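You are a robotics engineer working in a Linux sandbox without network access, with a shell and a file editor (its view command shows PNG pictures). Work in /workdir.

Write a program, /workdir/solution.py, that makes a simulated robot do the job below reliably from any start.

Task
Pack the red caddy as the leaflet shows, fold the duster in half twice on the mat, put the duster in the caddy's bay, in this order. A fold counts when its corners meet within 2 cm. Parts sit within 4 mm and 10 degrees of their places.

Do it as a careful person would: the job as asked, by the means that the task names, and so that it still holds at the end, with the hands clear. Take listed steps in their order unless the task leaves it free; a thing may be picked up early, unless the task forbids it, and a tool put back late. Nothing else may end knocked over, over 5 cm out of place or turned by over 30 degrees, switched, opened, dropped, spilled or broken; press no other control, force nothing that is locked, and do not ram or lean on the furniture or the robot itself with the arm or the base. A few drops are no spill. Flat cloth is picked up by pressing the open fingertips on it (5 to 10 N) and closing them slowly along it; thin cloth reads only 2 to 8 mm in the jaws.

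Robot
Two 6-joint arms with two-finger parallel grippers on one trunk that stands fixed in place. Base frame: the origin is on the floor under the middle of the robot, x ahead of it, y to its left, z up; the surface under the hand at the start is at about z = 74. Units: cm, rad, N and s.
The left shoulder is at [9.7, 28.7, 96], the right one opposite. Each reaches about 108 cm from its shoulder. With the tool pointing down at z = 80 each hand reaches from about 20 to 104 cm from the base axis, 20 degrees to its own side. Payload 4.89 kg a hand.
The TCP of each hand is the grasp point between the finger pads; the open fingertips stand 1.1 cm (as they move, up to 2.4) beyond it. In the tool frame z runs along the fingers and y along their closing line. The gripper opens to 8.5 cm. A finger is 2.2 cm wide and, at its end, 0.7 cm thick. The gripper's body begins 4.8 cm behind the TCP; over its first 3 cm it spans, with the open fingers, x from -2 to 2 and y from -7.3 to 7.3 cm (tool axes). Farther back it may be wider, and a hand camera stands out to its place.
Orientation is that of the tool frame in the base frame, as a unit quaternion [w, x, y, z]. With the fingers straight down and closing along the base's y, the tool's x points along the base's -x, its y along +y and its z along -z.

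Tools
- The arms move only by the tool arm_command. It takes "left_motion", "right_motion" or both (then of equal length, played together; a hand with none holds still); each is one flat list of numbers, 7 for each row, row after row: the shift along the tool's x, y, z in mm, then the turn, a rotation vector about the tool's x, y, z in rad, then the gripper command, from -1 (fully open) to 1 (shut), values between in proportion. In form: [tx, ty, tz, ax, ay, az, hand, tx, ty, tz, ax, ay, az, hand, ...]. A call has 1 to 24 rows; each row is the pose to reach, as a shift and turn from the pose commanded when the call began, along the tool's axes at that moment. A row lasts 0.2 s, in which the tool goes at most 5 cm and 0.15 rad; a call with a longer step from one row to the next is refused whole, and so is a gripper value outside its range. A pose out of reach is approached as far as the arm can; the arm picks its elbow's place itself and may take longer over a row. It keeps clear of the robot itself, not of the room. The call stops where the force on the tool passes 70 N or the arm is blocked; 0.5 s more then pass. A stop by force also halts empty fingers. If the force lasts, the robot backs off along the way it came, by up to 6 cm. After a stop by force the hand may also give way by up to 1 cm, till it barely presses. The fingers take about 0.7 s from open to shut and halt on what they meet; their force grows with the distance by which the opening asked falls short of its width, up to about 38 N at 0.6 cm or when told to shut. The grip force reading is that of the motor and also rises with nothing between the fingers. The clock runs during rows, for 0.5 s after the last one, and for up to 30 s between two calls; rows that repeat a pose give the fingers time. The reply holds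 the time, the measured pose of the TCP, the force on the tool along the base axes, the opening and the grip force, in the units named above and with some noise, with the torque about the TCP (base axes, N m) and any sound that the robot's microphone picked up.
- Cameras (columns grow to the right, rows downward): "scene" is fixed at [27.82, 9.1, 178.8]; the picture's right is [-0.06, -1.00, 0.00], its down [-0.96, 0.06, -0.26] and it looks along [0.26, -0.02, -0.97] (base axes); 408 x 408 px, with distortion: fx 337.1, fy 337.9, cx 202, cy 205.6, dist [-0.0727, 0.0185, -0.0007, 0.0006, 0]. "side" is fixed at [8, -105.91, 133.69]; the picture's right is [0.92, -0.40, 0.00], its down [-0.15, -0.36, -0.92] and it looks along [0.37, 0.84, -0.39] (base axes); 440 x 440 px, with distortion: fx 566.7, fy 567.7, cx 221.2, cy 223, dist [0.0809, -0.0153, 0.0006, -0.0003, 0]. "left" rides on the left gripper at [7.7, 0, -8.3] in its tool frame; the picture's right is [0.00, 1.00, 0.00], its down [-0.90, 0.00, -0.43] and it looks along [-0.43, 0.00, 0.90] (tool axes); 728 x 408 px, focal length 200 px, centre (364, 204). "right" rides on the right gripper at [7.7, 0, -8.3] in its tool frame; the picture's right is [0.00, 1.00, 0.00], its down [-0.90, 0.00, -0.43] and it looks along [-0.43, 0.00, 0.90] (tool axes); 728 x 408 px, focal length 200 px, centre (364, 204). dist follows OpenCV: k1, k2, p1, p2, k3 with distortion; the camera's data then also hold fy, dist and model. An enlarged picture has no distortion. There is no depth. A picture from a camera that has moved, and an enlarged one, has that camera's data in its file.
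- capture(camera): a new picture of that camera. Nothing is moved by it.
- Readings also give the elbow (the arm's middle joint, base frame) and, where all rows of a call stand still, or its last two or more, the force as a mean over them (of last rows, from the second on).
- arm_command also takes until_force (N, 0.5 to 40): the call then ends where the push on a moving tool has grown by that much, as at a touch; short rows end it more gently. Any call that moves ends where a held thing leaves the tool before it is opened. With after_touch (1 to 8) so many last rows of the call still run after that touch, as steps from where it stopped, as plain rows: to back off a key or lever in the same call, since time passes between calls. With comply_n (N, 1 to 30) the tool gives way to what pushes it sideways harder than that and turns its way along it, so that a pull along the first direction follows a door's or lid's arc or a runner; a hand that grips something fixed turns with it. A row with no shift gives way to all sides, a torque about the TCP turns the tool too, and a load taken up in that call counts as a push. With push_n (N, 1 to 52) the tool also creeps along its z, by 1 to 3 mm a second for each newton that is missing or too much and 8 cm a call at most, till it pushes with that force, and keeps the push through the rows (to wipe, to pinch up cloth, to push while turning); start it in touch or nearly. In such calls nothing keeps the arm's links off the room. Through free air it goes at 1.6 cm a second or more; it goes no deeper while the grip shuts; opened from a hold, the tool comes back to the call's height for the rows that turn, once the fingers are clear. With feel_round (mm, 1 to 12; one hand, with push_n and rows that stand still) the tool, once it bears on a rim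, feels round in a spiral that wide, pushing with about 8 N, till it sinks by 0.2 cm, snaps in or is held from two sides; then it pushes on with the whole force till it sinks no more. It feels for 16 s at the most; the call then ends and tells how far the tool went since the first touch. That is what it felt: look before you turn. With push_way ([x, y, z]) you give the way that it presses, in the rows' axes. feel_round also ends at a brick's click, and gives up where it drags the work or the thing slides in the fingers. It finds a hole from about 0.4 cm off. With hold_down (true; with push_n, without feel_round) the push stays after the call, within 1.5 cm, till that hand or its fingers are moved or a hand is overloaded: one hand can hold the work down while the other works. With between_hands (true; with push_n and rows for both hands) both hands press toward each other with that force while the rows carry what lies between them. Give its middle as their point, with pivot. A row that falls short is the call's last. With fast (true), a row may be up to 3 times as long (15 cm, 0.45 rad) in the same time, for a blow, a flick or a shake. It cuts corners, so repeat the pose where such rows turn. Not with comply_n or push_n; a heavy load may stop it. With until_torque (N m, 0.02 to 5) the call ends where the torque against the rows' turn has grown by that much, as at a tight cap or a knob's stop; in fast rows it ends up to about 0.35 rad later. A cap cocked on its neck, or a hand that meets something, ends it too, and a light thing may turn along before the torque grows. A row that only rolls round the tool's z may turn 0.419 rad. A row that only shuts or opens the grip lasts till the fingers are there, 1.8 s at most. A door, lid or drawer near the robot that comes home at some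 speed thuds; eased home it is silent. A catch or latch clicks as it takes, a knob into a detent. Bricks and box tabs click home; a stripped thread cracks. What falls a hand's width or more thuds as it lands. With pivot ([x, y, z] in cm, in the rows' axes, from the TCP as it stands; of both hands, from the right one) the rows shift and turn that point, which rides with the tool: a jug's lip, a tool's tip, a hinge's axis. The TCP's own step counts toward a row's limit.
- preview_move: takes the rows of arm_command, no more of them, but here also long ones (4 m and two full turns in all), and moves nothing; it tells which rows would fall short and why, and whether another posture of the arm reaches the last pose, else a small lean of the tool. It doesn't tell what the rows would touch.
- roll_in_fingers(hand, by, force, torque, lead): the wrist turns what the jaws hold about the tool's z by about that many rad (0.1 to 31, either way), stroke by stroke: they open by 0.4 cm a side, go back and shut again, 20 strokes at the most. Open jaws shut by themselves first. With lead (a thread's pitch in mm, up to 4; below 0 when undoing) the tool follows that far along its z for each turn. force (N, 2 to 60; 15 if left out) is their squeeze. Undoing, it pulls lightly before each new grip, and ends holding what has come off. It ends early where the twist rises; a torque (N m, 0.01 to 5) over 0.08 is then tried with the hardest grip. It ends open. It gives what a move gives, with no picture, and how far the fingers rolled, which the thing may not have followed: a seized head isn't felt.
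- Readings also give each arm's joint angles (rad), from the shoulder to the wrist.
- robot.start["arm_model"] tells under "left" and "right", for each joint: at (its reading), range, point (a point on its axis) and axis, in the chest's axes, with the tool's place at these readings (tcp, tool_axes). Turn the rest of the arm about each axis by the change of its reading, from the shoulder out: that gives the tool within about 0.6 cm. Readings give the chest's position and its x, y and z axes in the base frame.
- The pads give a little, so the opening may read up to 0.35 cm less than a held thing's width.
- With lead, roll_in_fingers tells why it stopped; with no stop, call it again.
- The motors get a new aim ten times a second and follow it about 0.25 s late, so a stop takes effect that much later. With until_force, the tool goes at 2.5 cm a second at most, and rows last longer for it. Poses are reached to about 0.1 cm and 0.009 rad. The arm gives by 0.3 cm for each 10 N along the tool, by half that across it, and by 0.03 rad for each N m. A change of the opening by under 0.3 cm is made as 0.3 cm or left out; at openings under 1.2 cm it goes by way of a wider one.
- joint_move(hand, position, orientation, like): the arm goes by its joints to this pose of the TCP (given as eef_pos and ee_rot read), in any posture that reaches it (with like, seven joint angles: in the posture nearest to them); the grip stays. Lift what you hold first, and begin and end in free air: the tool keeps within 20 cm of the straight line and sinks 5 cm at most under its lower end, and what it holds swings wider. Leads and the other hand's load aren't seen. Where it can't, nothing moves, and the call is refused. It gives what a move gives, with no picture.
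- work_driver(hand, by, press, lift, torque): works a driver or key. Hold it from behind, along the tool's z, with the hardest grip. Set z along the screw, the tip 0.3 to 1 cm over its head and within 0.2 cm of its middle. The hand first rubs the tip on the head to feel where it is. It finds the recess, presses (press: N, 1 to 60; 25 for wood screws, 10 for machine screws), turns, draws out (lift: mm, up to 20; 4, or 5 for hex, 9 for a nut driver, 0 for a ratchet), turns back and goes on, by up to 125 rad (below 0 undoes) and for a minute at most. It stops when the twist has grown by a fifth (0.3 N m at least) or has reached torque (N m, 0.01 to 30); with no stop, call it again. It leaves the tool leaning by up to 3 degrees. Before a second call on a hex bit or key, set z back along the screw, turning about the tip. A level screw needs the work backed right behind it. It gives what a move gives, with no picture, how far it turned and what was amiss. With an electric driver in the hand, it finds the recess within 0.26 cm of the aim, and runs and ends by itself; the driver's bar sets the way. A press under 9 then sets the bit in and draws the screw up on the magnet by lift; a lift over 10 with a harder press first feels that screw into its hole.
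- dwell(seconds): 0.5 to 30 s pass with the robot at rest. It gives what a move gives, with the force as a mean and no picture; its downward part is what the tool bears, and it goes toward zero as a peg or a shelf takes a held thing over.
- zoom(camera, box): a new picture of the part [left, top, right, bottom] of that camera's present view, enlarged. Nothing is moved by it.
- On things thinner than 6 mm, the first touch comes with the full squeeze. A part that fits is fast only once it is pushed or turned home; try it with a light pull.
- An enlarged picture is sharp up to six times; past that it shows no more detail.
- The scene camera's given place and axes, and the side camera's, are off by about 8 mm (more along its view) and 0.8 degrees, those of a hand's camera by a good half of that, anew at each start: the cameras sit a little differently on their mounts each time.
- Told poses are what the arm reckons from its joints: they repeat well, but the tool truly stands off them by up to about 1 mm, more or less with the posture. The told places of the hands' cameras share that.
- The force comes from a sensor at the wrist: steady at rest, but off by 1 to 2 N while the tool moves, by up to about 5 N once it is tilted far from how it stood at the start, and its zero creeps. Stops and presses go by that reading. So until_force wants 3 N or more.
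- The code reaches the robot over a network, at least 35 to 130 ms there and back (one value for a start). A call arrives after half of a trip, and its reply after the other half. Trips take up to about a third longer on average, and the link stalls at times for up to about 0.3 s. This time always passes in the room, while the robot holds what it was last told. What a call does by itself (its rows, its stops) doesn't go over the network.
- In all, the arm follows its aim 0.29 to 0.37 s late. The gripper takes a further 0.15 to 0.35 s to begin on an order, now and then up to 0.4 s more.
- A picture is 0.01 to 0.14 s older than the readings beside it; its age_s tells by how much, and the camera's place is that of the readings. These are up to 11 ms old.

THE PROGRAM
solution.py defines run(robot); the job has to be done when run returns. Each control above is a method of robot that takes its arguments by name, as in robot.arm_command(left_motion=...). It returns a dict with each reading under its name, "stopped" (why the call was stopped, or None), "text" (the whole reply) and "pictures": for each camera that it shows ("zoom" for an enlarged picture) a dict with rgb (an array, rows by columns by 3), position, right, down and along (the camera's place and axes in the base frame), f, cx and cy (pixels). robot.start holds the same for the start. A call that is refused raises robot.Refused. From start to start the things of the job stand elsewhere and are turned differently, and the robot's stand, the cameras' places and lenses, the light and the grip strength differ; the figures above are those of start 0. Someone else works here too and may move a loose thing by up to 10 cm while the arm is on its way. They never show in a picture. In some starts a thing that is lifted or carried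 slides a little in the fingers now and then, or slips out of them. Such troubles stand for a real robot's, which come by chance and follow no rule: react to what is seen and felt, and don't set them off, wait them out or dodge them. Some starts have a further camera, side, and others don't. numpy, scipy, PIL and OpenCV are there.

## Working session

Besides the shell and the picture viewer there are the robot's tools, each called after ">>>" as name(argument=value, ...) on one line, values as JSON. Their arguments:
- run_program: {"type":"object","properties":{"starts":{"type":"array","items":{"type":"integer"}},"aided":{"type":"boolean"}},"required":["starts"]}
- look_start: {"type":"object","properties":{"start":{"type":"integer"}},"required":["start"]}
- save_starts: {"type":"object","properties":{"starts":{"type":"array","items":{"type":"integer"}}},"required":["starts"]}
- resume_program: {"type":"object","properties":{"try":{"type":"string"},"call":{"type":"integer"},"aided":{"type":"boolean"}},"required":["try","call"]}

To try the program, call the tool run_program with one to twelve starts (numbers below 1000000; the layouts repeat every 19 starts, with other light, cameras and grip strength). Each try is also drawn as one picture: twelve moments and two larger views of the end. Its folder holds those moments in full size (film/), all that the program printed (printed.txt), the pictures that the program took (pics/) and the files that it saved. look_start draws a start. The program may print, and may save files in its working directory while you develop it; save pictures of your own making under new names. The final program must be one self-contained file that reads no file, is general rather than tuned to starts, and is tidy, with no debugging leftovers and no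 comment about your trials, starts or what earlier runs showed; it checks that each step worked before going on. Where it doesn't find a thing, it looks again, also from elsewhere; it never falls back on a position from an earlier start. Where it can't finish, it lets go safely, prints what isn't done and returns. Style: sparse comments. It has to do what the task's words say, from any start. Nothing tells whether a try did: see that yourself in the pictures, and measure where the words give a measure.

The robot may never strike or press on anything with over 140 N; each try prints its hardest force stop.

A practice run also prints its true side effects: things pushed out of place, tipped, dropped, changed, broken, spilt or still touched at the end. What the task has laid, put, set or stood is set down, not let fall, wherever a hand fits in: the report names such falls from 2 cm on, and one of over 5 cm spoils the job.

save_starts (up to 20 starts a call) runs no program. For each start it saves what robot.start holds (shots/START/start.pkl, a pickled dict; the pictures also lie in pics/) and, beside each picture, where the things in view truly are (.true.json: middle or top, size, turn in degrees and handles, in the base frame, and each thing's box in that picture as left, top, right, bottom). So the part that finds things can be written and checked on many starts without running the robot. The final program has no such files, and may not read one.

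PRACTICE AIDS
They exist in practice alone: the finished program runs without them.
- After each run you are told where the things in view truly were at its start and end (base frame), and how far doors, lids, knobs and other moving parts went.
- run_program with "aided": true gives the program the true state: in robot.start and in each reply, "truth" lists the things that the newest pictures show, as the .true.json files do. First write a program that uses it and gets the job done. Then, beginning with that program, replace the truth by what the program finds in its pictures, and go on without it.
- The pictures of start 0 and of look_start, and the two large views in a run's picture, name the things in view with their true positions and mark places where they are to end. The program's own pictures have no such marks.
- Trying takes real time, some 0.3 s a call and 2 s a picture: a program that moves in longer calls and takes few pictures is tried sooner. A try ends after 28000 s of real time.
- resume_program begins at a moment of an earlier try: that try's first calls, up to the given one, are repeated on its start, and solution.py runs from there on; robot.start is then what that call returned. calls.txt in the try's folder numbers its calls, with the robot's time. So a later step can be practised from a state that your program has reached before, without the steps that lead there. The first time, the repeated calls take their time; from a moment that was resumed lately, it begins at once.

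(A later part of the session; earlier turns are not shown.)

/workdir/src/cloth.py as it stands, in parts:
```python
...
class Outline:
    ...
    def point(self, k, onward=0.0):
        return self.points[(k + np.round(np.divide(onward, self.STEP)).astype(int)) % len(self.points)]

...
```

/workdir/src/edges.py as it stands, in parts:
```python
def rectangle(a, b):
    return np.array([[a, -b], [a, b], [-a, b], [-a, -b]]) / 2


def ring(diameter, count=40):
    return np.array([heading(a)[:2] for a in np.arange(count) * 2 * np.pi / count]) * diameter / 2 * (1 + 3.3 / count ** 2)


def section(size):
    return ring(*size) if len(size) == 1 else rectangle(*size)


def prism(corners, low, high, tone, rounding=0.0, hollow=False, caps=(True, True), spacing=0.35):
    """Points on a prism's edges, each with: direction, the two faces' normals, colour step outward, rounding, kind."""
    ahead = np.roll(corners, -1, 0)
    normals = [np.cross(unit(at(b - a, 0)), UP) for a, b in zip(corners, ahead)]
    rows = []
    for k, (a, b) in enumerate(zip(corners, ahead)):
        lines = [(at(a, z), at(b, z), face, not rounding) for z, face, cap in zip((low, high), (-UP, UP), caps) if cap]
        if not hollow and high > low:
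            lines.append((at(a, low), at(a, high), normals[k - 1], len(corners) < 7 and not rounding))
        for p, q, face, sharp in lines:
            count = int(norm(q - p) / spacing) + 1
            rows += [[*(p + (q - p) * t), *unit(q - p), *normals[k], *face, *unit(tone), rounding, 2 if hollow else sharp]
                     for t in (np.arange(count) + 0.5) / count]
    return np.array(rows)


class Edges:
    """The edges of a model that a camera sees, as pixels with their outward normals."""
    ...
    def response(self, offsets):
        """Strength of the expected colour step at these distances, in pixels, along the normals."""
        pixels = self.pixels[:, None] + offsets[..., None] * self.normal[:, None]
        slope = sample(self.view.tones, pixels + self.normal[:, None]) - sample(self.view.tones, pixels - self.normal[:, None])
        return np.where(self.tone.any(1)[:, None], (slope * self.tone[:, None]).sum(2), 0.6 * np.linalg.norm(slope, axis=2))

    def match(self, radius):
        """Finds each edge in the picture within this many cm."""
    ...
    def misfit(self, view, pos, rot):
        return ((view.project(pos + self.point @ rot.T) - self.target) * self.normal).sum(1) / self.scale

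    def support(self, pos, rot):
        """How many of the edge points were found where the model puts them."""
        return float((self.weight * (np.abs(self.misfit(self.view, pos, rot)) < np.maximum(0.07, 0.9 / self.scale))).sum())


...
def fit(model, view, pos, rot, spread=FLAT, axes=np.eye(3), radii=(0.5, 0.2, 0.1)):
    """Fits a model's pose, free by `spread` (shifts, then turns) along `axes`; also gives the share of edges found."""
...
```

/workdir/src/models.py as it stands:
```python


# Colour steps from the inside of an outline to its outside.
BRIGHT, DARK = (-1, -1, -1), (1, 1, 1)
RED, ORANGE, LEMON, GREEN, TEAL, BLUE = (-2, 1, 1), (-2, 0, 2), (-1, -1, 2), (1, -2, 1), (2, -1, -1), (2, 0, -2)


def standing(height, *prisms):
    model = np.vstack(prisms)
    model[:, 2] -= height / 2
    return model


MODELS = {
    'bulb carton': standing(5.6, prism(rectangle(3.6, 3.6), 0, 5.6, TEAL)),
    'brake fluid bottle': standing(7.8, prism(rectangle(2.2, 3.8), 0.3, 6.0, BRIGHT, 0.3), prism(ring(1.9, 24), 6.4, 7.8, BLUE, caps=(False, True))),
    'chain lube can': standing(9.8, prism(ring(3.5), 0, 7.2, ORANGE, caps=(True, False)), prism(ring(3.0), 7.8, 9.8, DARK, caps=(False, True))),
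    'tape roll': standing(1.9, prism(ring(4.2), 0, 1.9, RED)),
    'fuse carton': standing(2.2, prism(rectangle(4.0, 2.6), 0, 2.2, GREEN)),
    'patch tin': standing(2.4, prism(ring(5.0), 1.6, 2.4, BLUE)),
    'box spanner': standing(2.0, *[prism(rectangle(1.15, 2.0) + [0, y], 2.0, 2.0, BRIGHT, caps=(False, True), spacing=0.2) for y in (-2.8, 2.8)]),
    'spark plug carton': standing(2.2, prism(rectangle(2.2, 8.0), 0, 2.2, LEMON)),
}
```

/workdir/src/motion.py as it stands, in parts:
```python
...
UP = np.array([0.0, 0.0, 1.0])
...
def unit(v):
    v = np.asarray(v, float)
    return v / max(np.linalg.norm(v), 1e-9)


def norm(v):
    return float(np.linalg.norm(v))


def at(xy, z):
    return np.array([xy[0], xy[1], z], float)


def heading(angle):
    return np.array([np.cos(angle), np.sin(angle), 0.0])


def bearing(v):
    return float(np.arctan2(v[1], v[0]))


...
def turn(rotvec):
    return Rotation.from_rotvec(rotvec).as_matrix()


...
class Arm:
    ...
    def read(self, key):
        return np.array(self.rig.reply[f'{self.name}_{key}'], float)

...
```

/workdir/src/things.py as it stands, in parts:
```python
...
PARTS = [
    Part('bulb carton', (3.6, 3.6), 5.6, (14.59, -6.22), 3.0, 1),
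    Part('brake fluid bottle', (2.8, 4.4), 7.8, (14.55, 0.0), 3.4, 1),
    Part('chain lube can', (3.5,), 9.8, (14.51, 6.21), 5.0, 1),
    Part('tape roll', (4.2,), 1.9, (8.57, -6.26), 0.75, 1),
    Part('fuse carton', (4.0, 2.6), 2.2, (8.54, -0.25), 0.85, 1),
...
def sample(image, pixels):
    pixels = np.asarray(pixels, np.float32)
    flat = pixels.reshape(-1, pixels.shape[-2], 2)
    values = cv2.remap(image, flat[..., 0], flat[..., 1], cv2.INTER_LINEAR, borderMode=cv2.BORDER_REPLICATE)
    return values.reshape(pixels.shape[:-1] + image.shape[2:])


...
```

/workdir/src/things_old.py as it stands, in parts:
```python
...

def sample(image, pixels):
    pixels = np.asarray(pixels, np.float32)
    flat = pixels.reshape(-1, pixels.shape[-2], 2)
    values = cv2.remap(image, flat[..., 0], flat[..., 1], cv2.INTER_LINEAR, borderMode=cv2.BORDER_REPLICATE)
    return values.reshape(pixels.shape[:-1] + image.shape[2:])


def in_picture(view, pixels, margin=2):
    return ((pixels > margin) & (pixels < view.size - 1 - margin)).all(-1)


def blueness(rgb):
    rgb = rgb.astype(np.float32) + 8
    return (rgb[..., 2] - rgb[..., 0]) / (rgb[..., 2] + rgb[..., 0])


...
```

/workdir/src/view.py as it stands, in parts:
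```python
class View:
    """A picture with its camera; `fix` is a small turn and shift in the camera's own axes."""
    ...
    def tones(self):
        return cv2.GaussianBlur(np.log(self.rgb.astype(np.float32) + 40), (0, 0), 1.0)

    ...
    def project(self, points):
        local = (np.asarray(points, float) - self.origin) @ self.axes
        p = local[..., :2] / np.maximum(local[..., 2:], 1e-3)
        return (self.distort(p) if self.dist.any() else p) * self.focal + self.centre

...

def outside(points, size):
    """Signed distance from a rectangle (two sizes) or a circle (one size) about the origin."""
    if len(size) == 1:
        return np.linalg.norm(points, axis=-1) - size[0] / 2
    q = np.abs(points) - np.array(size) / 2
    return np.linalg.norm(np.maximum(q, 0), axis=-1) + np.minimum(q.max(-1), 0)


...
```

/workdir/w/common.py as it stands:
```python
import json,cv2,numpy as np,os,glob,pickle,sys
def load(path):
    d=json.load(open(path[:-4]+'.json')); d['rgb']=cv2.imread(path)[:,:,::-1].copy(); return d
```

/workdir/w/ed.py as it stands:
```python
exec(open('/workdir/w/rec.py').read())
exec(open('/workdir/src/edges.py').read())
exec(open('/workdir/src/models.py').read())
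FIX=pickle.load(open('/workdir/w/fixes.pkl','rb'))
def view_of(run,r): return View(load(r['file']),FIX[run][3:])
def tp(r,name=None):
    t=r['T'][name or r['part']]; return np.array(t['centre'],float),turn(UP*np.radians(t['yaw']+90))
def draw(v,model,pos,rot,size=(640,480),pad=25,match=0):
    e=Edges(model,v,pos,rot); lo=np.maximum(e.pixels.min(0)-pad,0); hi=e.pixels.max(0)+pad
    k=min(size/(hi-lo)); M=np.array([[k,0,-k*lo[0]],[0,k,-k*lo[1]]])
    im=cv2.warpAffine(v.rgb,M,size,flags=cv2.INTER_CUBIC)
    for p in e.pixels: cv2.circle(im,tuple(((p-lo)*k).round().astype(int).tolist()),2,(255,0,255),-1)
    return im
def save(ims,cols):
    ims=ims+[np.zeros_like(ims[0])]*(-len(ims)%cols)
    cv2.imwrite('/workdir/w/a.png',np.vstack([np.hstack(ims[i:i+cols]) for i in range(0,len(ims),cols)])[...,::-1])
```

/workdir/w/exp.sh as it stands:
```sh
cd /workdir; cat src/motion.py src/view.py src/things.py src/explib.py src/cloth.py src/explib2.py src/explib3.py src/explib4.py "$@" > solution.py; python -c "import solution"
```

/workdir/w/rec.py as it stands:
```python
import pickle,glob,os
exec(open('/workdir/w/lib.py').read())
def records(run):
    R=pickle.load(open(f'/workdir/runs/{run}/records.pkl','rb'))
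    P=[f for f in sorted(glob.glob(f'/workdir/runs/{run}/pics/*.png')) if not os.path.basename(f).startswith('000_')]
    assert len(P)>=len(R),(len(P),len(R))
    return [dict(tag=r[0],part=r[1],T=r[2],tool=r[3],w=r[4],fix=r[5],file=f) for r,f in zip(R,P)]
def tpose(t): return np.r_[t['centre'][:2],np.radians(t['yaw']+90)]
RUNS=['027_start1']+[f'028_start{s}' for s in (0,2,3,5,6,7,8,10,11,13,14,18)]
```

View /workdir/w/a.png

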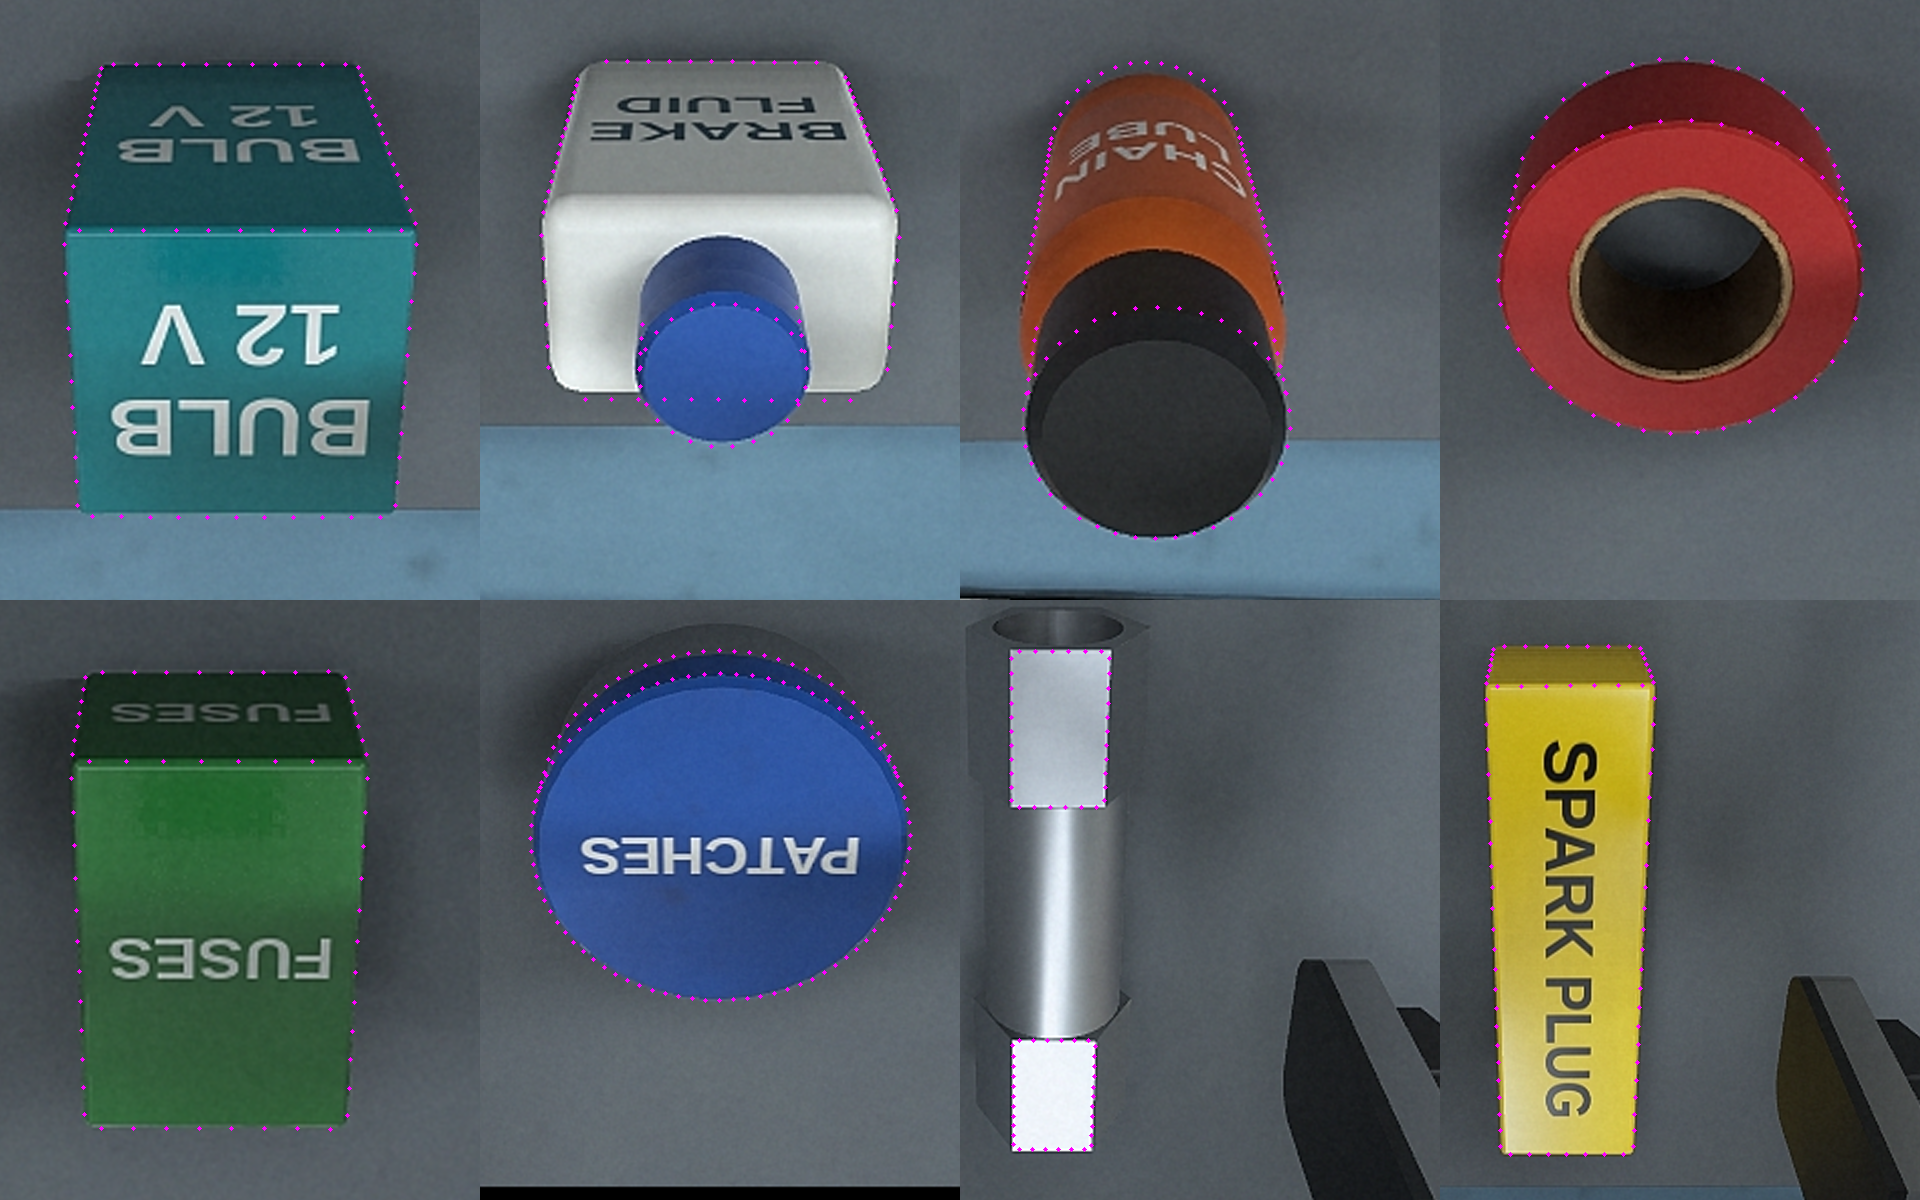

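```bash
cd /workdir; cat > w/t5.py <<'E'
exec(open('/workdir/w/ed.py').read())
T,B,N=(False,True),(True,False),(False,False)
fam={
'brake fluid bottle':(lambda a: standing(7.8,prism(rectangle(2.8-2*a[0],4.4-2*a[0]),a[0],a[1]-a[0],BRIGHT,a[0]),prism(ring(a[2],24),a[1],a[4],BLUE,caps=B),prism(ring(a[3],24),7.8,7.8,BLUE,caps=T)),[0.3,6.2,1.9,1.7,7.6]),
'chain lube can':(lambda a: standing(9.8,prism(ring(a[0]),a[1],7.0,ORANGE,caps=B),prism(ring(a[2]),a[3],9.4,DARK,caps=B),prism(ring(a[4]),9.8,9.8,DARK,caps=T)),[3.5,0.1,3.0,7.8,2.6]),
'patch tin':(lambda a: standing(2.4,prism(ring(5.0),a[0],a[1],BLUE,caps=B),prism(ring(a[2]),2.4,2.4,BLUE,caps=T)),[1.6,2.2,4.75]),
'tape roll':(lambda a: standing(1.9,prism(ring(a[0]),0,1.9,RED),prism(ring(a[1]),1.9,1.9,(1,0,0),caps=T)),[4.2,2.2]),
'box spanner':(lambda a: standing(2.0,*[prism(rectangle(a[0],a[1])+[0,y*(3.8-a[1]/2)],a[2],a[2],BRIGHT,caps=T,spacing=0.2) for y in (-1,1)]),[1.15,2.0,2.0]),
}
ims=[]
for name,(make,a) in fam.items():
    a=np.array(a,float); part=[p for p in PARTS if p.name==name][0]; data=[]
    for run in ('028_start2','028_start7','028_start5','027_start1','028_start10'):
        R=records(run)
        ref=[]
        for other in ('fuse carton','bulb carton','spark plug carton'):
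            r=[r for r in R if r['tag']=='hover' and r['part']==other][0]; pos,rot=tp(r); pos[2]=74.5+[p for p in PARTS if p.name==other][0].height/2
            ref.append(fit(MODELS[other],view_of(run,r),pos,rot)[0]-pos)
        for tag in ('hover','down'):
            r=[r for r in R if r['tag']==tag and r['part']==name][0]; pos,rot=tp(r); pos[2]=74.5+part.height/2
            data.append([view_of(run,r),pos+np.mean(ref,0),rot,pos+np.mean(ref,0)])
    for it in range(3):
        es=[]
        for d in data:
            d[1],d[2],q=fit(make(a),d[0],d[1],d[2],radii=(0.25,0.12)); es.append(Edges(make(a),d[0],d[1],d[2]).match(0.15))
        base=make(a)
        J=[]
        for k in range(len(a)):
            b=a.copy(); b[k]+=1e-4; m=make(b); J.append((m-base)/1e-4 if m.shape==base.shape else 0*base)
        def res(x):
            out=[]
            for i,(d,e) in enumerate(zip(data,es)):
                m=base+np.tensordot(x[:len(a)],np.array(J),1); e2=Edges(m,d[0],d[1],d[2])
                idx=[np.argmin(np.linalg.norm(e2.point-p,axis=1)) for p in e.point]; keep=e.point; e.point=e2.point[idx]
                sh=at(x[len(a)+2*i:len(a)+2*i+2],0)
                out.append(e.weight*e.misfit(d[0],d[1]+sh,d[2])); e.point=keep; out.append(0.7*(d[1]+sh-d[3])[:2])
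            return np.concatenate(out+[0.1*x[:len(a)]])
        a=a+least_squares(res,np.zeros(len(a)+2*len(data)),loss='soft_l1',f_scale=0.03,max_nfev=4).x[:len(a)]
    print(name,a.round(2),np.mean([d[1]-d[3] for d in data],0).round(2),np.std([d[1]-d[3] for d in data],0).round(2),q,flush=True)
    d=data[0]; ims.append(draw(d[0],make(a),d[1],d[2],(380,520)))
save(ims,5)
E
time python w/t5.py
```

```text
brake fluid bottle [0.36 6.2  1.95 1.83 7.6 ] [ 0.01  0.   -0.  ] [0.02 0.02 0.  ] 0.9013126055607775
chain lube can [3.55 0.14 2.97 7.68 2.61] [0.02 0.01 0.  ] [0.02 0.01 0.  ] 0.9763861321954318
patch tin [1.5  2.25 4.83] [ 0.02 -0.    0.  ] [0.02 0.02 0.  ] 0.9576271186440678
tape roll [4.18 2.35] [-0.02 -0.   -0.  ] [0.02 0.02 0.  ] 1.0
box spanner [1.17 2.01 2.05] [-0.01  0.03  0.  ] [0.02 0.02 0.  ] 1.0
real	0m27.399s
user	0m27.189s
sys	0m0.219s
```

View /workdir/w/a.png

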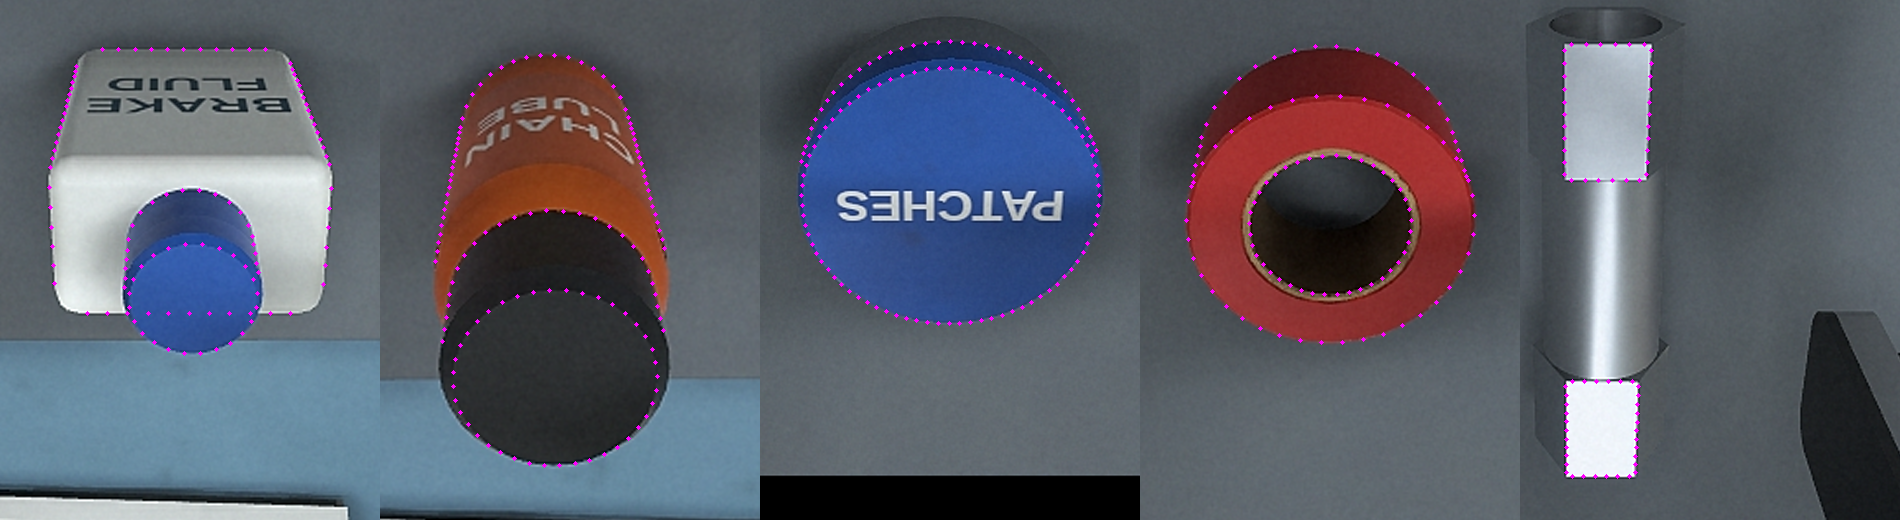

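```bash
cd /workdir; cat > src/models.py <<'E'


# Colour steps from the inside of an outline to its outside.
BRIGHT, DARK = (-1, -1, -1), (1, 1, 1)
RED, ORANGE, LEMON, GREEN, TEAL, BLUE = (-2, 1, 1), (-2, 0, 2), (-1, -1, 2), (1, -2, 1), (2, -1, -1), (2, 0, -2)
FOOT, TOP = (True, False), (False, True)


def standing(height, *prisms):
    model = np.vstack(prisms)
    model[:, 2] -= height / 2
    return model


MODELS = {
    'bulb carton': standing(5.6, prism(rectangle(3.6, 3.6), 0, 5.6, TEAL)),
    'brake fluid bottle': standing(7.8, prism(rectangle(2.1, 3.7), 0.35, 5.85, BRIGHT, 0.35), prism(ring(1.95, 16), 6.2, 7.6, BLUE, caps=FOOT), prism(ring(1.8, 16), 7.8, 7.8, BLUE, caps=TOP)),
    'chain lube can': standing(9.8, prism(ring(3.52), 0.12, 7.0, ORANGE, caps=FOOT), prism(ring(3.0), 7.7, 9.4, DARK, caps=FOOT), prism(ring(2.6, 24), 9.8, 9.8, DARK, caps=TOP)),
    'tape roll': standing(1.9, prism(ring(4.2), 0, 1.9, RED)),
    'fuse carton': standing(2.2, prism(rectangle(4.0, 2.6), 0, 2.2, GREEN)),
    'patch tin': standing(2.4, prism(ring(5.0), 1.5, 2.25, BLUE, caps=FOOT), prism(ring(4.83), 2.4, 2.4, BLUE, caps=TOP)),
    'box spanner': standing(2.0, *[prism(rectangle(1.16, 2.0) + [0, y], 2.0, 2.0, BRIGHT, caps=TOP, spacing=0.2) for y in (-2.8, 2.8)]),
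    'spark plug carton': standing(2.2, prism(rectangle(2.2, 8.0), 0, 2.2, LEMON)),
}
E
cat > w/t6.py <<'E'
exec(open('/workdir/w/ed.py').read())
B=np.array([[2,-1,-1],[0,np.sqrt(3),-np.sqrt(3)]])/np.sqrt(6)
rows={}
ims=[]
for run in RUNS:
    R=records(run); r=[r for r in R if r['tag']=='survey'][0]; v=view_of(run,r)
    med=np.median(v.tones.reshape(-1,3),0)
    c=r['T']['patch tin']['centre']; ref=sample(v.tones,v.project(np.array([[c[0]+5,c[1]+5,74.5],[c[0]-5,c[1]-5,74.5],[c[0]-5,c[1]+5,74.5]]))).mean(0)
    rows.setdefault('mat',[]).append([*(B@ref),ref.mean()])
    t=sample(v.tones,v.project(np.array([[c[0]+5,c[1]-20,74.],[c[0]-19,c[1]-5,74.]]))).mean(0); rows.setdefault('table',[]).append([*(B@t),t.mean()-ref.mean()])
    for p in PARTS:
        pos,rot=tp(r,p.name); pos[2]=74.5+p.height/2; a,b,q=fit(MODELS[p.name],v,pos,rot)
        e=Edges(MODELS[p.name],v,a,b); k=(e.tone@MODELS[p.name][0,12:15])>0.99
        t=sample(v.tones,(e.pixels-e.normal*e.scale[:,None]*0.35)[k])
        rows.setdefault(p.name,[]).append([*np.median(t@B.T,0),np.median(t.mean(1))-ref.mean(),q,norm(a-pos)])
    ims.append(cv2.resize(v.rgb,(546,306)))
for n,x in rows.items():
    x=np.array(x); ang=np.degrees(np.unwrap(np.arctan2(x[:,1],x[:,0]))); mag=np.hypot(x[:,0],x[:,1])
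    print(f'{n:20s} ang {ang.min():.0f} {np.median(ang):.0f} {ang.max():.0f} mag {mag.min():.2f} {mag.max():.2f} lum {x[:,2].min():.2f} {x[:,2].max():.2f}', (x[:,3].min().round(2),x[:,4].max().round(2)) if x.shape[1]>3 else '')
save(ims[:12],3)
E
python w/t6.py
```

```text
mat                  ang -227 -158 -142 mag 0.01 0.11 lum 4.87 5.05 
table                ang -165 -159 -153 mag 0.15 0.26 lum -0.07 0.06 
bulb carton          ang -181 -175 -171 mag 0.31 0.43 lum -0.34 -0.21 (np.float64(0.8), np.float64(0.29))
brake fluid bottle   ang 43 123 219 mag 0.01 0.06 lum 0.16 0.23 (np.float64(0.57), np.float64(0.28))
chain lube can       ang 18 21 22 mag 0.45 0.57 lum -0.34 -0.25 (np.float64(0.74), np.float64(0.39))
tape roll            ang -3 -0 4 mag 0.51 0.60 lum 0.06 0.09 (np.float64(0.94), np.float64(0.25))
fuse carton          ang 121 132 139 mag 0.30 0.35 lum -0.09 -0.03 (np.float64(0.84), np.float64(0.34))
patch tin            ang -146 -143 -141 mag 0.39 0.48 lum 0.17 0.21 (np.float64(0.71), np.float64(0.24))
box spanner          ang -519 -192 -118 mag 0.00 0.05 lum 0.61 0.71 (np.float64(0.53), np.float64(0.26))
spark plug carton    ang 52 56 59 mag 0.26 0.46 lum 0.28 0.39 (np.float64(0.66), np.float64(0.38))
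```

View /workdir/w/a.png

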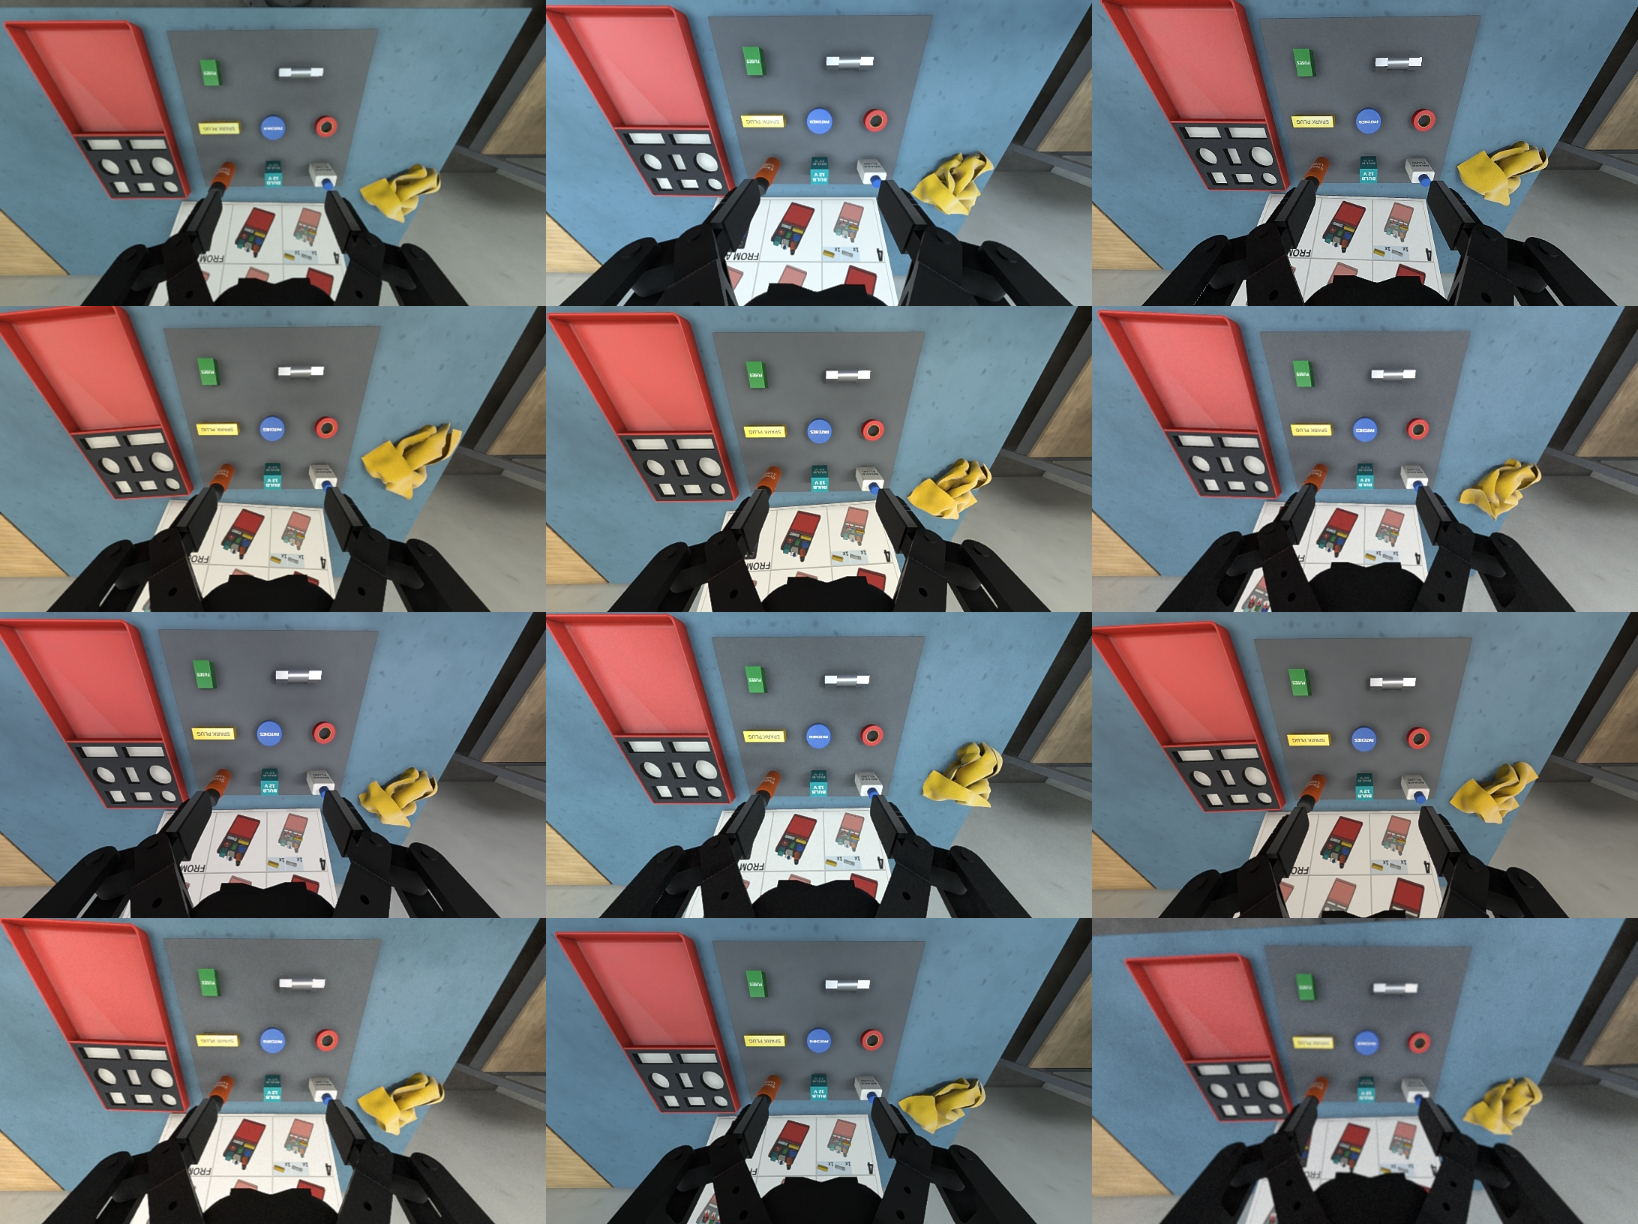

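```bash
cd /workdir; python - <<'E'
old=open('src/things_old.py').read()
mat=old[old.index('def blueness'):]
open('src/mat.py','w').write('\n\n'+mat)
s=open('src/view.py').read()
if 'def sample' not in s:
    s=s.replace('def outside(',old[old.index('def sample'):old.index('def blueness')]+'def outside(',1)
    open('src/view.py','w').write(s)
E
cat > src/things.py <<'E'


# Heights over the table, and places in the caddy's frame: x toward its far end, y to its left.
TABLE, MAT_TOP, POCKET_FLOOR, FOAM_TOP, RIM_TOP, BAY_FLOOR = 74.0, 0.5, 1.4, 2.35, 2.6, 0.3
MAT_SIZE, CADDY_SIZE, BAY_SIZE, BAY_PLACE = (33.0, 36.0), (36.0, 20.0), (18.0, 19.2), (-8.6, 0.0)
FOAM_SIZE, FOAM_PLACE = (16.8, 19.2), (9.2, 0.0)

CHROMA = np.array([[2, -1, -1], [0, 3 ** 0.5, -3 ** 0.5]], np.float32) / 6 ** 0.5
RED, ORANGE, LEMON, GREEN, TEAL, BLUE = (heading(np.radians(hue))[:2] @ CHROMA for hue in (0, 21, 56, 132, 185, 217))
WHITE = np.ones(3) / 3 ** 0.5
FOOT, TOP = (True, False), (False, True)


class Part:
    def __init__(self, name, colour, size, height, pocket, grip_height, prisms=None):
        self.name, self.colour, self.size, self.height = name, colour, size, height
        self.pocket, self.grip_height = np.array(pocket), grip_height
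        self.model = np.vstack(prisms or [prism(section(size), 0, height, colour)])
        self.model[:, 2] -= height / 2
        self.round = len(size) == 1
        self.period = np.pi / 2 if size[0] == size[-1] else np.pi
        self.pos = self.rot = None

    def attitudes(self, fallen):
        """Ways to rest on a flat top: the part's axes, the height of its middle, and the turn after which it looks alike."""
        if not fallen:
            return [(np.eye(3), self.height / 2, 0 if self.round else self.period)]
        return [(turn(np.eye(3)[1 - k] * np.pi / 2), self.size[k] / 2, 2 * np.pi) for k in range(len(set(self.size)))]


PARTS = [
    Part('bulb carton', TEAL, (3.6, 3.6), 5.6, (14.59, -6.22), 3.0),
    Part('brake fluid bottle', WHITE, (2.8, 4.4), 7.8, (14.55, 0.0), 3.4,
         [prism(rectangle(2.1, 3.7), 0.35, 5.85, WHITE, rounding=0.35), prism(ring(1.95, 16), 6.2, 7.6, BLUE, caps=FOOT),
          prism(ring(1.8, 16), 7.8, 7.8, BLUE, caps=TOP)]),
    Part('chain lube can', ORANGE, (3.5,), 9.8, (14.51, 6.21), 4.6,
         [prism(ring(3.5), 0.12, 7.0, ORANGE, caps=FOOT), prism(ring(3.0), 7.7, 9.4, -WHITE, caps=FOOT),
          prism(ring(2.6, 24), 9.8, 9.8, -WHITE, caps=TOP)]),
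    Part('tape roll', RED, (4.2,), 1.9, (8.57, -6.26), 0.75),
    Part('fuse carton', GREEN, (4.0, 2.6), 2.2, (8.54, -0.25), 0.85),
    Part('patch tin', BLUE, (5.0,), 2.4, (8.51, 6.06), 0.9,
         [prism(ring(5.0), 1.5, 2.25, BLUE, caps=FOOT), prism(ring(4.83), 2.4, 2.4, BLUE, caps=TOP)]),
    Part('box spanner', WHITE, (2.3, 7.6), 2.0, (2.95, -4.9), 0.65,
         [prism(rectangle(1.16, 2.0) + [0, y], 2.0, 2.0, WHITE, caps=TOP, spacing=0.2) for y in (-2.8, 2.8)]),
    Part('spark plug carton', LEMON, (2.2, 8.0), 2.2, (2.9, 4.62), 0.85),
]


def caddy_model(empty):
    """The foam's border and the floors of the empty pockets."""
    prisms = [prism(rectangle(*FOAM_SIZE) + FOAM_PLACE, FOAM_TOP, RIM_TOP, -RED - 0.5 * WHITE, hollow=True)]
    prisms += [prism(section(np.add(part.size, 0.22)) + part.pocket, POCKET_FLOOR, FOAM_TOP, WHITE, hollow=True)
               for part in empty]
    return np.vstack(prisms)


def lifted(flat, z=TABLE):
    return at(flat, z), turn(UP * flat[2])


def flattened(pos, rot):
    return np.array([pos[0], pos[1], bearing(rot[:, 0])])


def likeness(view, colour):
    """How much each pixel looks like this colour, from 0 to 1."""
    chroma = view.tones @ CHROMA.T
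    strength = np.linalg.norm(chroma, axis=2) + 1e-6
    if colour is WHITE:
        light = view.tones.mean(2)
        return np.clip((light - np.median(light) - 0.04) / 0.3, 0, 1) * np.clip((0.2 - strength) / 0.08, 0, 1)
    hue = np.float32(CHROMA @ colour)
    least = 0.2 if colour[0] < -0.5 else 0.1
    return np.clip((strength - least) / 0.1, 0, 1) * np.clip((chroma @ hue / strength - 0.93) / 0.05, 0, 1)


def guesses(part, view, near, reach, level, fallen, count=5):
    """Likely poses of the part: those whose outline has its colour inside and not outside."""
    image = likeness(view, part.colour)
    model = part.model[part.model[:, 12:15] @ part.colour > 0.99]
    steps = np.array(list(product(np.arange(-2.8, 3, 0.4), repeat=2)), np.float32)
    rings = int(np.ceil((reach - 3) / 6))
    found = []
    for tile in near[:2] + 6 * np.array(list(product(range(-rings, rings + 1), repeat=2))):
        floor = level(tile)
        spread = view.project([at(tile + step, floor + part.height / 2) for step in steps[::4] * 1.3])
        if (sample(image, spread) * in_picture(view, spread)).max() < 0.3 and rings:
            continue
        for attitude, height, period in part.attitudes(fallen):
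            best = []
            for yaw in np.arange(0, period + 0.01, 0.6 / max(*part.size, part.height * fallen)):
                pos, rot = at(tile, floor + height), turn(UP * yaw) @ attitude
                edges = Edges(model, view, pos, rot)
                rim = np.flatnonzero(edges.tone.any(1) | (part.colour is WHITE))
                if len(rim) < 12:
                    continue
                rim = rim[np.linspace(0, len(rim) - 1, 32).astype(int)]
                points, pixels = pos + edges.point[rim] @ rot.T, edges.pixels[rim]
                slopes = np.stack([view.project(points + axis) - view.project(points - axis) for axis in np.eye(3)[:2]]) / 2
                moved = np.float32(pixels) + (steps @ np.float32(slopes).reshape(2, -1)).reshape(len(steps), -1, 2)
                out = np.float32(0.35 * edges.normal * edges.scale[:, None])[rim]
                score = (sample(image, moved - out) - sample(image, moved + out)).mean(1)
                best.append((score.max(), pos + at(steps[score.argmax()], 0), rot))
            found += sorted(best, key=lambda guess: -guess[0])[:1]
    return [guess for guess in sorted(found, key=lambda guess: -guess[0])[:count] if guess[0] > 0.15]


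LOOSE = np.array([2, 2, 0.1, 0.02, 0.02, 0.5])


def find_part(part, view, near, reach, level, fallen=False):
    """The part's pose within about `reach` of `near`, or None."""
    results = []
    for score, pos, rot in guesses(part, view, near, reach, level, fallen):
        sight = unit(pos - view.origin)
        pos = pos + sight / sight[2] * (level(pos) + half_height(part, rot) - pos[2])
        pos, rot, share = fit(part.model, view, pos, rot, LOOSE, radii=(0.7, 0.3, 0.12))
        results.append((share + score / 2, pos, rot, share, score))
    best = max(results, key=lambda result: result[0], default=[0])
    return best  #DBG


def half_height(part, rot):
    return np.abs(rot[2]) @ [part.size[0], part.size[-1], part.height] / 2


FIX_SPREAD = np.array([0.01, 0.01, 0.01, 0.5, 0.5, 1.0])


def calibrate_on_pockets(pictures, caddy):
    """The caddy's place and the hand camera's fix, from pictures of the empty pockets."""
    model, state = caddy_model(PARTS), np.r_[caddy, np.zeros(6)]
    for radius in (1.2, 0.6, 0.25, 0.1):
        edges = [Edges(model, View(p, state[3:]), *lifted(state)).match(radius) for p in pictures]

        def misfit(x):
            return np.concatenate([e.weight * e.misfit(View(p, x[3:]), *lifted(x)) for p, e in zip(pictures, edges)]
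                                  + [0.03 * x[3:] / FIX_SPREAD])
        state = least_squares(misfit, state, loss='cauchy', f_scale=radius / 3).x
    return state[:3], state[3:], min(e.support(*lifted(state)) / max(len(e.point), 100) for e in edges)
E
python - <<'E'
s=open('/workdir/src/edges.py').read()
s=s.replace("def prism(corners, low, high, tone,","def prism(corners, low, high, colour,").replace("*unit(tone), rounding","*unit(colour), rounding")
s=s.replace("direction, the two faces' normals, colour step outward, rounding, kind","direction, its two faces' normals, the colour within, rounding, kind")
s=s.replace("sample(self.view.tones, pixels + self.normal[:, None]) - sample(self.view.tones, pixels - self.normal[:, None])","sample(self.view.tones, pixels - self.normal[:, None]) - sample(self.view.tones, pixels + self.normal[:, None])")
open('/workdir/src/edges.py','w').write(s)
E
rm src/models.py
cat > w/lib.py <<'E'
for _f in ('motion','view','edges','things','mat'): exec(open(f'/workdir/src/{_f}.py').read())
exec(open('/workdir/w/common.py').read())
E
sed -i '/src\/edges.py/d;/src\/models.py/d' w/ed.py
cat > w/t7.py <<'E'
exec(open('/workdir/w/ed.py').read())
import time
ims=[]
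for run in RUNS:
    R=records(run); C=[r for r in R if r['tag'] in('calib','survey')]
    c0=tpose(C[0]['T']['breakdown caddy']); t=time.time()
    c,fix,q=calibrate_on_pockets([load(r['file']) for r in C],c0+[0.7,-0.6,0.02]); print(run,(c-c0).round(3),fix.round(3),round(q,2),round(time.time()-t,1))
    FIX[run]=np.r_[c,fix]
    if len(ims)<4: ims+=[draw(View(load(r['file']),fix),caddy_model(PARTS),*lifted(c),(900,600)) for r in C[1:3]]
pickle.dump(FIX,open('w/fixes.pkl','wb'))
save(ims[:2],2)
E
python w/t7.py
```

```text
027_start1 [-0.029 -0.033  0.001] [ 0.003  0.004  0.002 -0.082 -0.768 -0.538] 0.85 0.3
028_start0 [-0.012 -0.    -0.013] [ 0.005 -0.008 -0.006  0.084  0.359  1.17 ] 0.89 0.3
028_start2 [-0.075 -0.031 -0.   ] [-0.006 -0.009 -0.001 -0.439  0.056  0.608] 0.84 0.2
028_start3 [ 0.079 -0.024 -0.005] [-0.006 -0.003  0.004  0.239 -0.073  0.171] 0.9 0.2
028_start5 [ 0.051  0.238 -0.003] [ 0.011  0.006  0.005 -0.319 -0.028 -0.011] 0.88 0.2
028_start6 [-0.073  0.067 -0.007] [-0.002  0.001 -0.005 -0.075 -0.023 -0.611] 0.89 0.3
028_start7 [ 0.115 -0.037 -0.005] [-0.003  0.013  0.002  0.32   0.203  0.516] 0.89 0.2
028_start8 [-0.061  0.188 -0.007] [ 0.003  0.001 -0.001  0.111 -0.123 -0.132] 0.89 0.2
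028_start10 [ 0.184  0.185 -0.006] [ 0.     0.004  0.003  0.084 -0.929  0.408] 0.88 0.2
028_start11 [ 0.002  0.13  -0.003] [-0.002  0.006 -0.008 -0.001  0.005  0.306] 0.89 0.3
028_start13 [ 0.152  0.156 -0.005] [-0.008  0.001  0.001 -0.074 -0.037 -0.383] 0.88 0.2
028_start14 [ 0.064  0.222 -0.004] [ 0.011 -0.003 -0.003 -0.189  0.172 -0.666] 0.69 0.3
028_start18 [ 0.157  0.027 -0.009] [ 0.014  0.013  0.002  0.087 -0.125  0.117] 0.87 0.2
```

View /workdir/w/a.png

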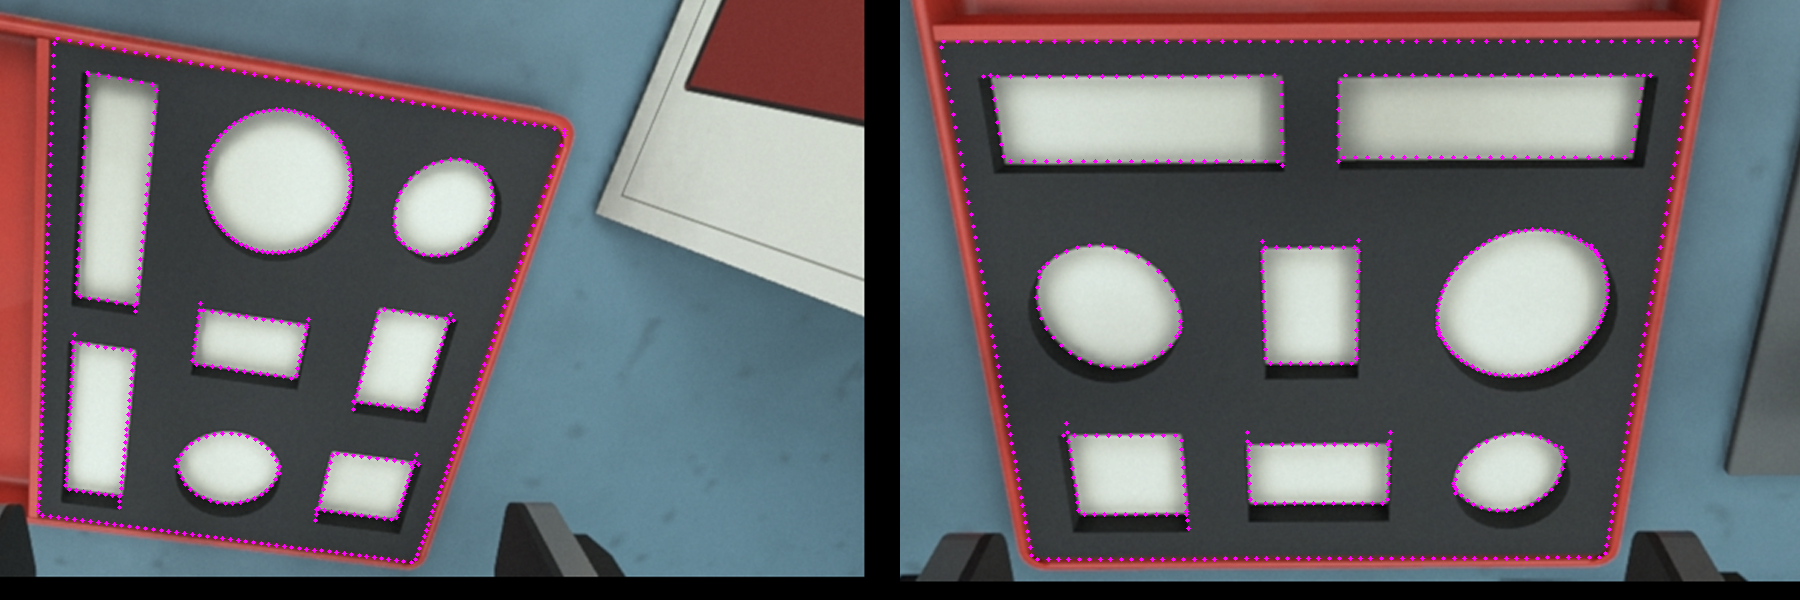

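```bash
cd /workdir; cat > w/t8.py <<'E'
exec(open('/workdir/w/ed.py').read())
allp=[];allf=[]
for run in RUNS:
    R=records(run); C=[r for r in R if r['tag'] in('calib',)]; pos,rot=lifted(FIX[run]); V=[view_of(run,r) for r in C]
    def lsq(model,f,n):
        es=[Edges(model,v,pos,rot).match(0.25) for v in V]
        def res(x):
            out=[]
            for e,v in zip(es,V):
                keep=e.point; e.point=f(keep.copy(),x); out.append(e.weight*e.misfit(v,pos,rot)); e.point=keep
            return np.concatenate(out)
        return least_squares(res,np.zeros(n),loss='cauchy',f_scale=0.03).x
    def warp(c,size):
        def f(p,x):
            p[:,:2]=c+(p[:,:2]-c)*(1+x[2:4]/np.array([size[0],size[-1]]))+x[:2]; return p
        return f
    allf.append(lsq(caddy_model([]),warp(np.array(FOAM_PLACE),FOAM_SIZE),4))
    n=len(caddy_model([]))
    allp.append([lsq(caddy_model([p])[n:],warp(p.pocket,p.size),4) for p in PARTS])
print('foam',np.mean(allf,0).round(3),np.std(allf,0).round(3))
for p,m,s in zip(PARTS,np.mean(allp,0),np.std(allp,0)): print(p.name,m.round(3),s.round(3))
E
python w/t8.py
```

```text
foam [-0.052 -0.024  0.032  0.03 ] [0.007 0.006 0.017 0.018]
bulb carton [-0.007  0.017  0.042  0.035] [0.005 0.005 0.023 0.017]
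brake fluid bottle [ 0.004 -0.005  0.043  0.032] [0.008 0.003 0.022 0.016]
chain lube can [ 0.012 -0.017  0.022  0.018] [0.01  0.003 0.022 0.015]
tape roll [0.013 0.027 0.018 0.024] [0.004 0.007 0.015 0.016]
fuse carton [0.017 0.015 0.031 0.031] [0.007 0.004 0.016 0.015]
patch tin [0.015 0.004 0.014 0.019] [0.009 0.003 0.016 0.017]
box spanner [0.027 0.038 0.057 0.032] [0.005 0.008 0.014 0.014]
spark plug carton [0.031 0.018 0.039 0.037] [0.009 0.006 0.015 0.015]
```

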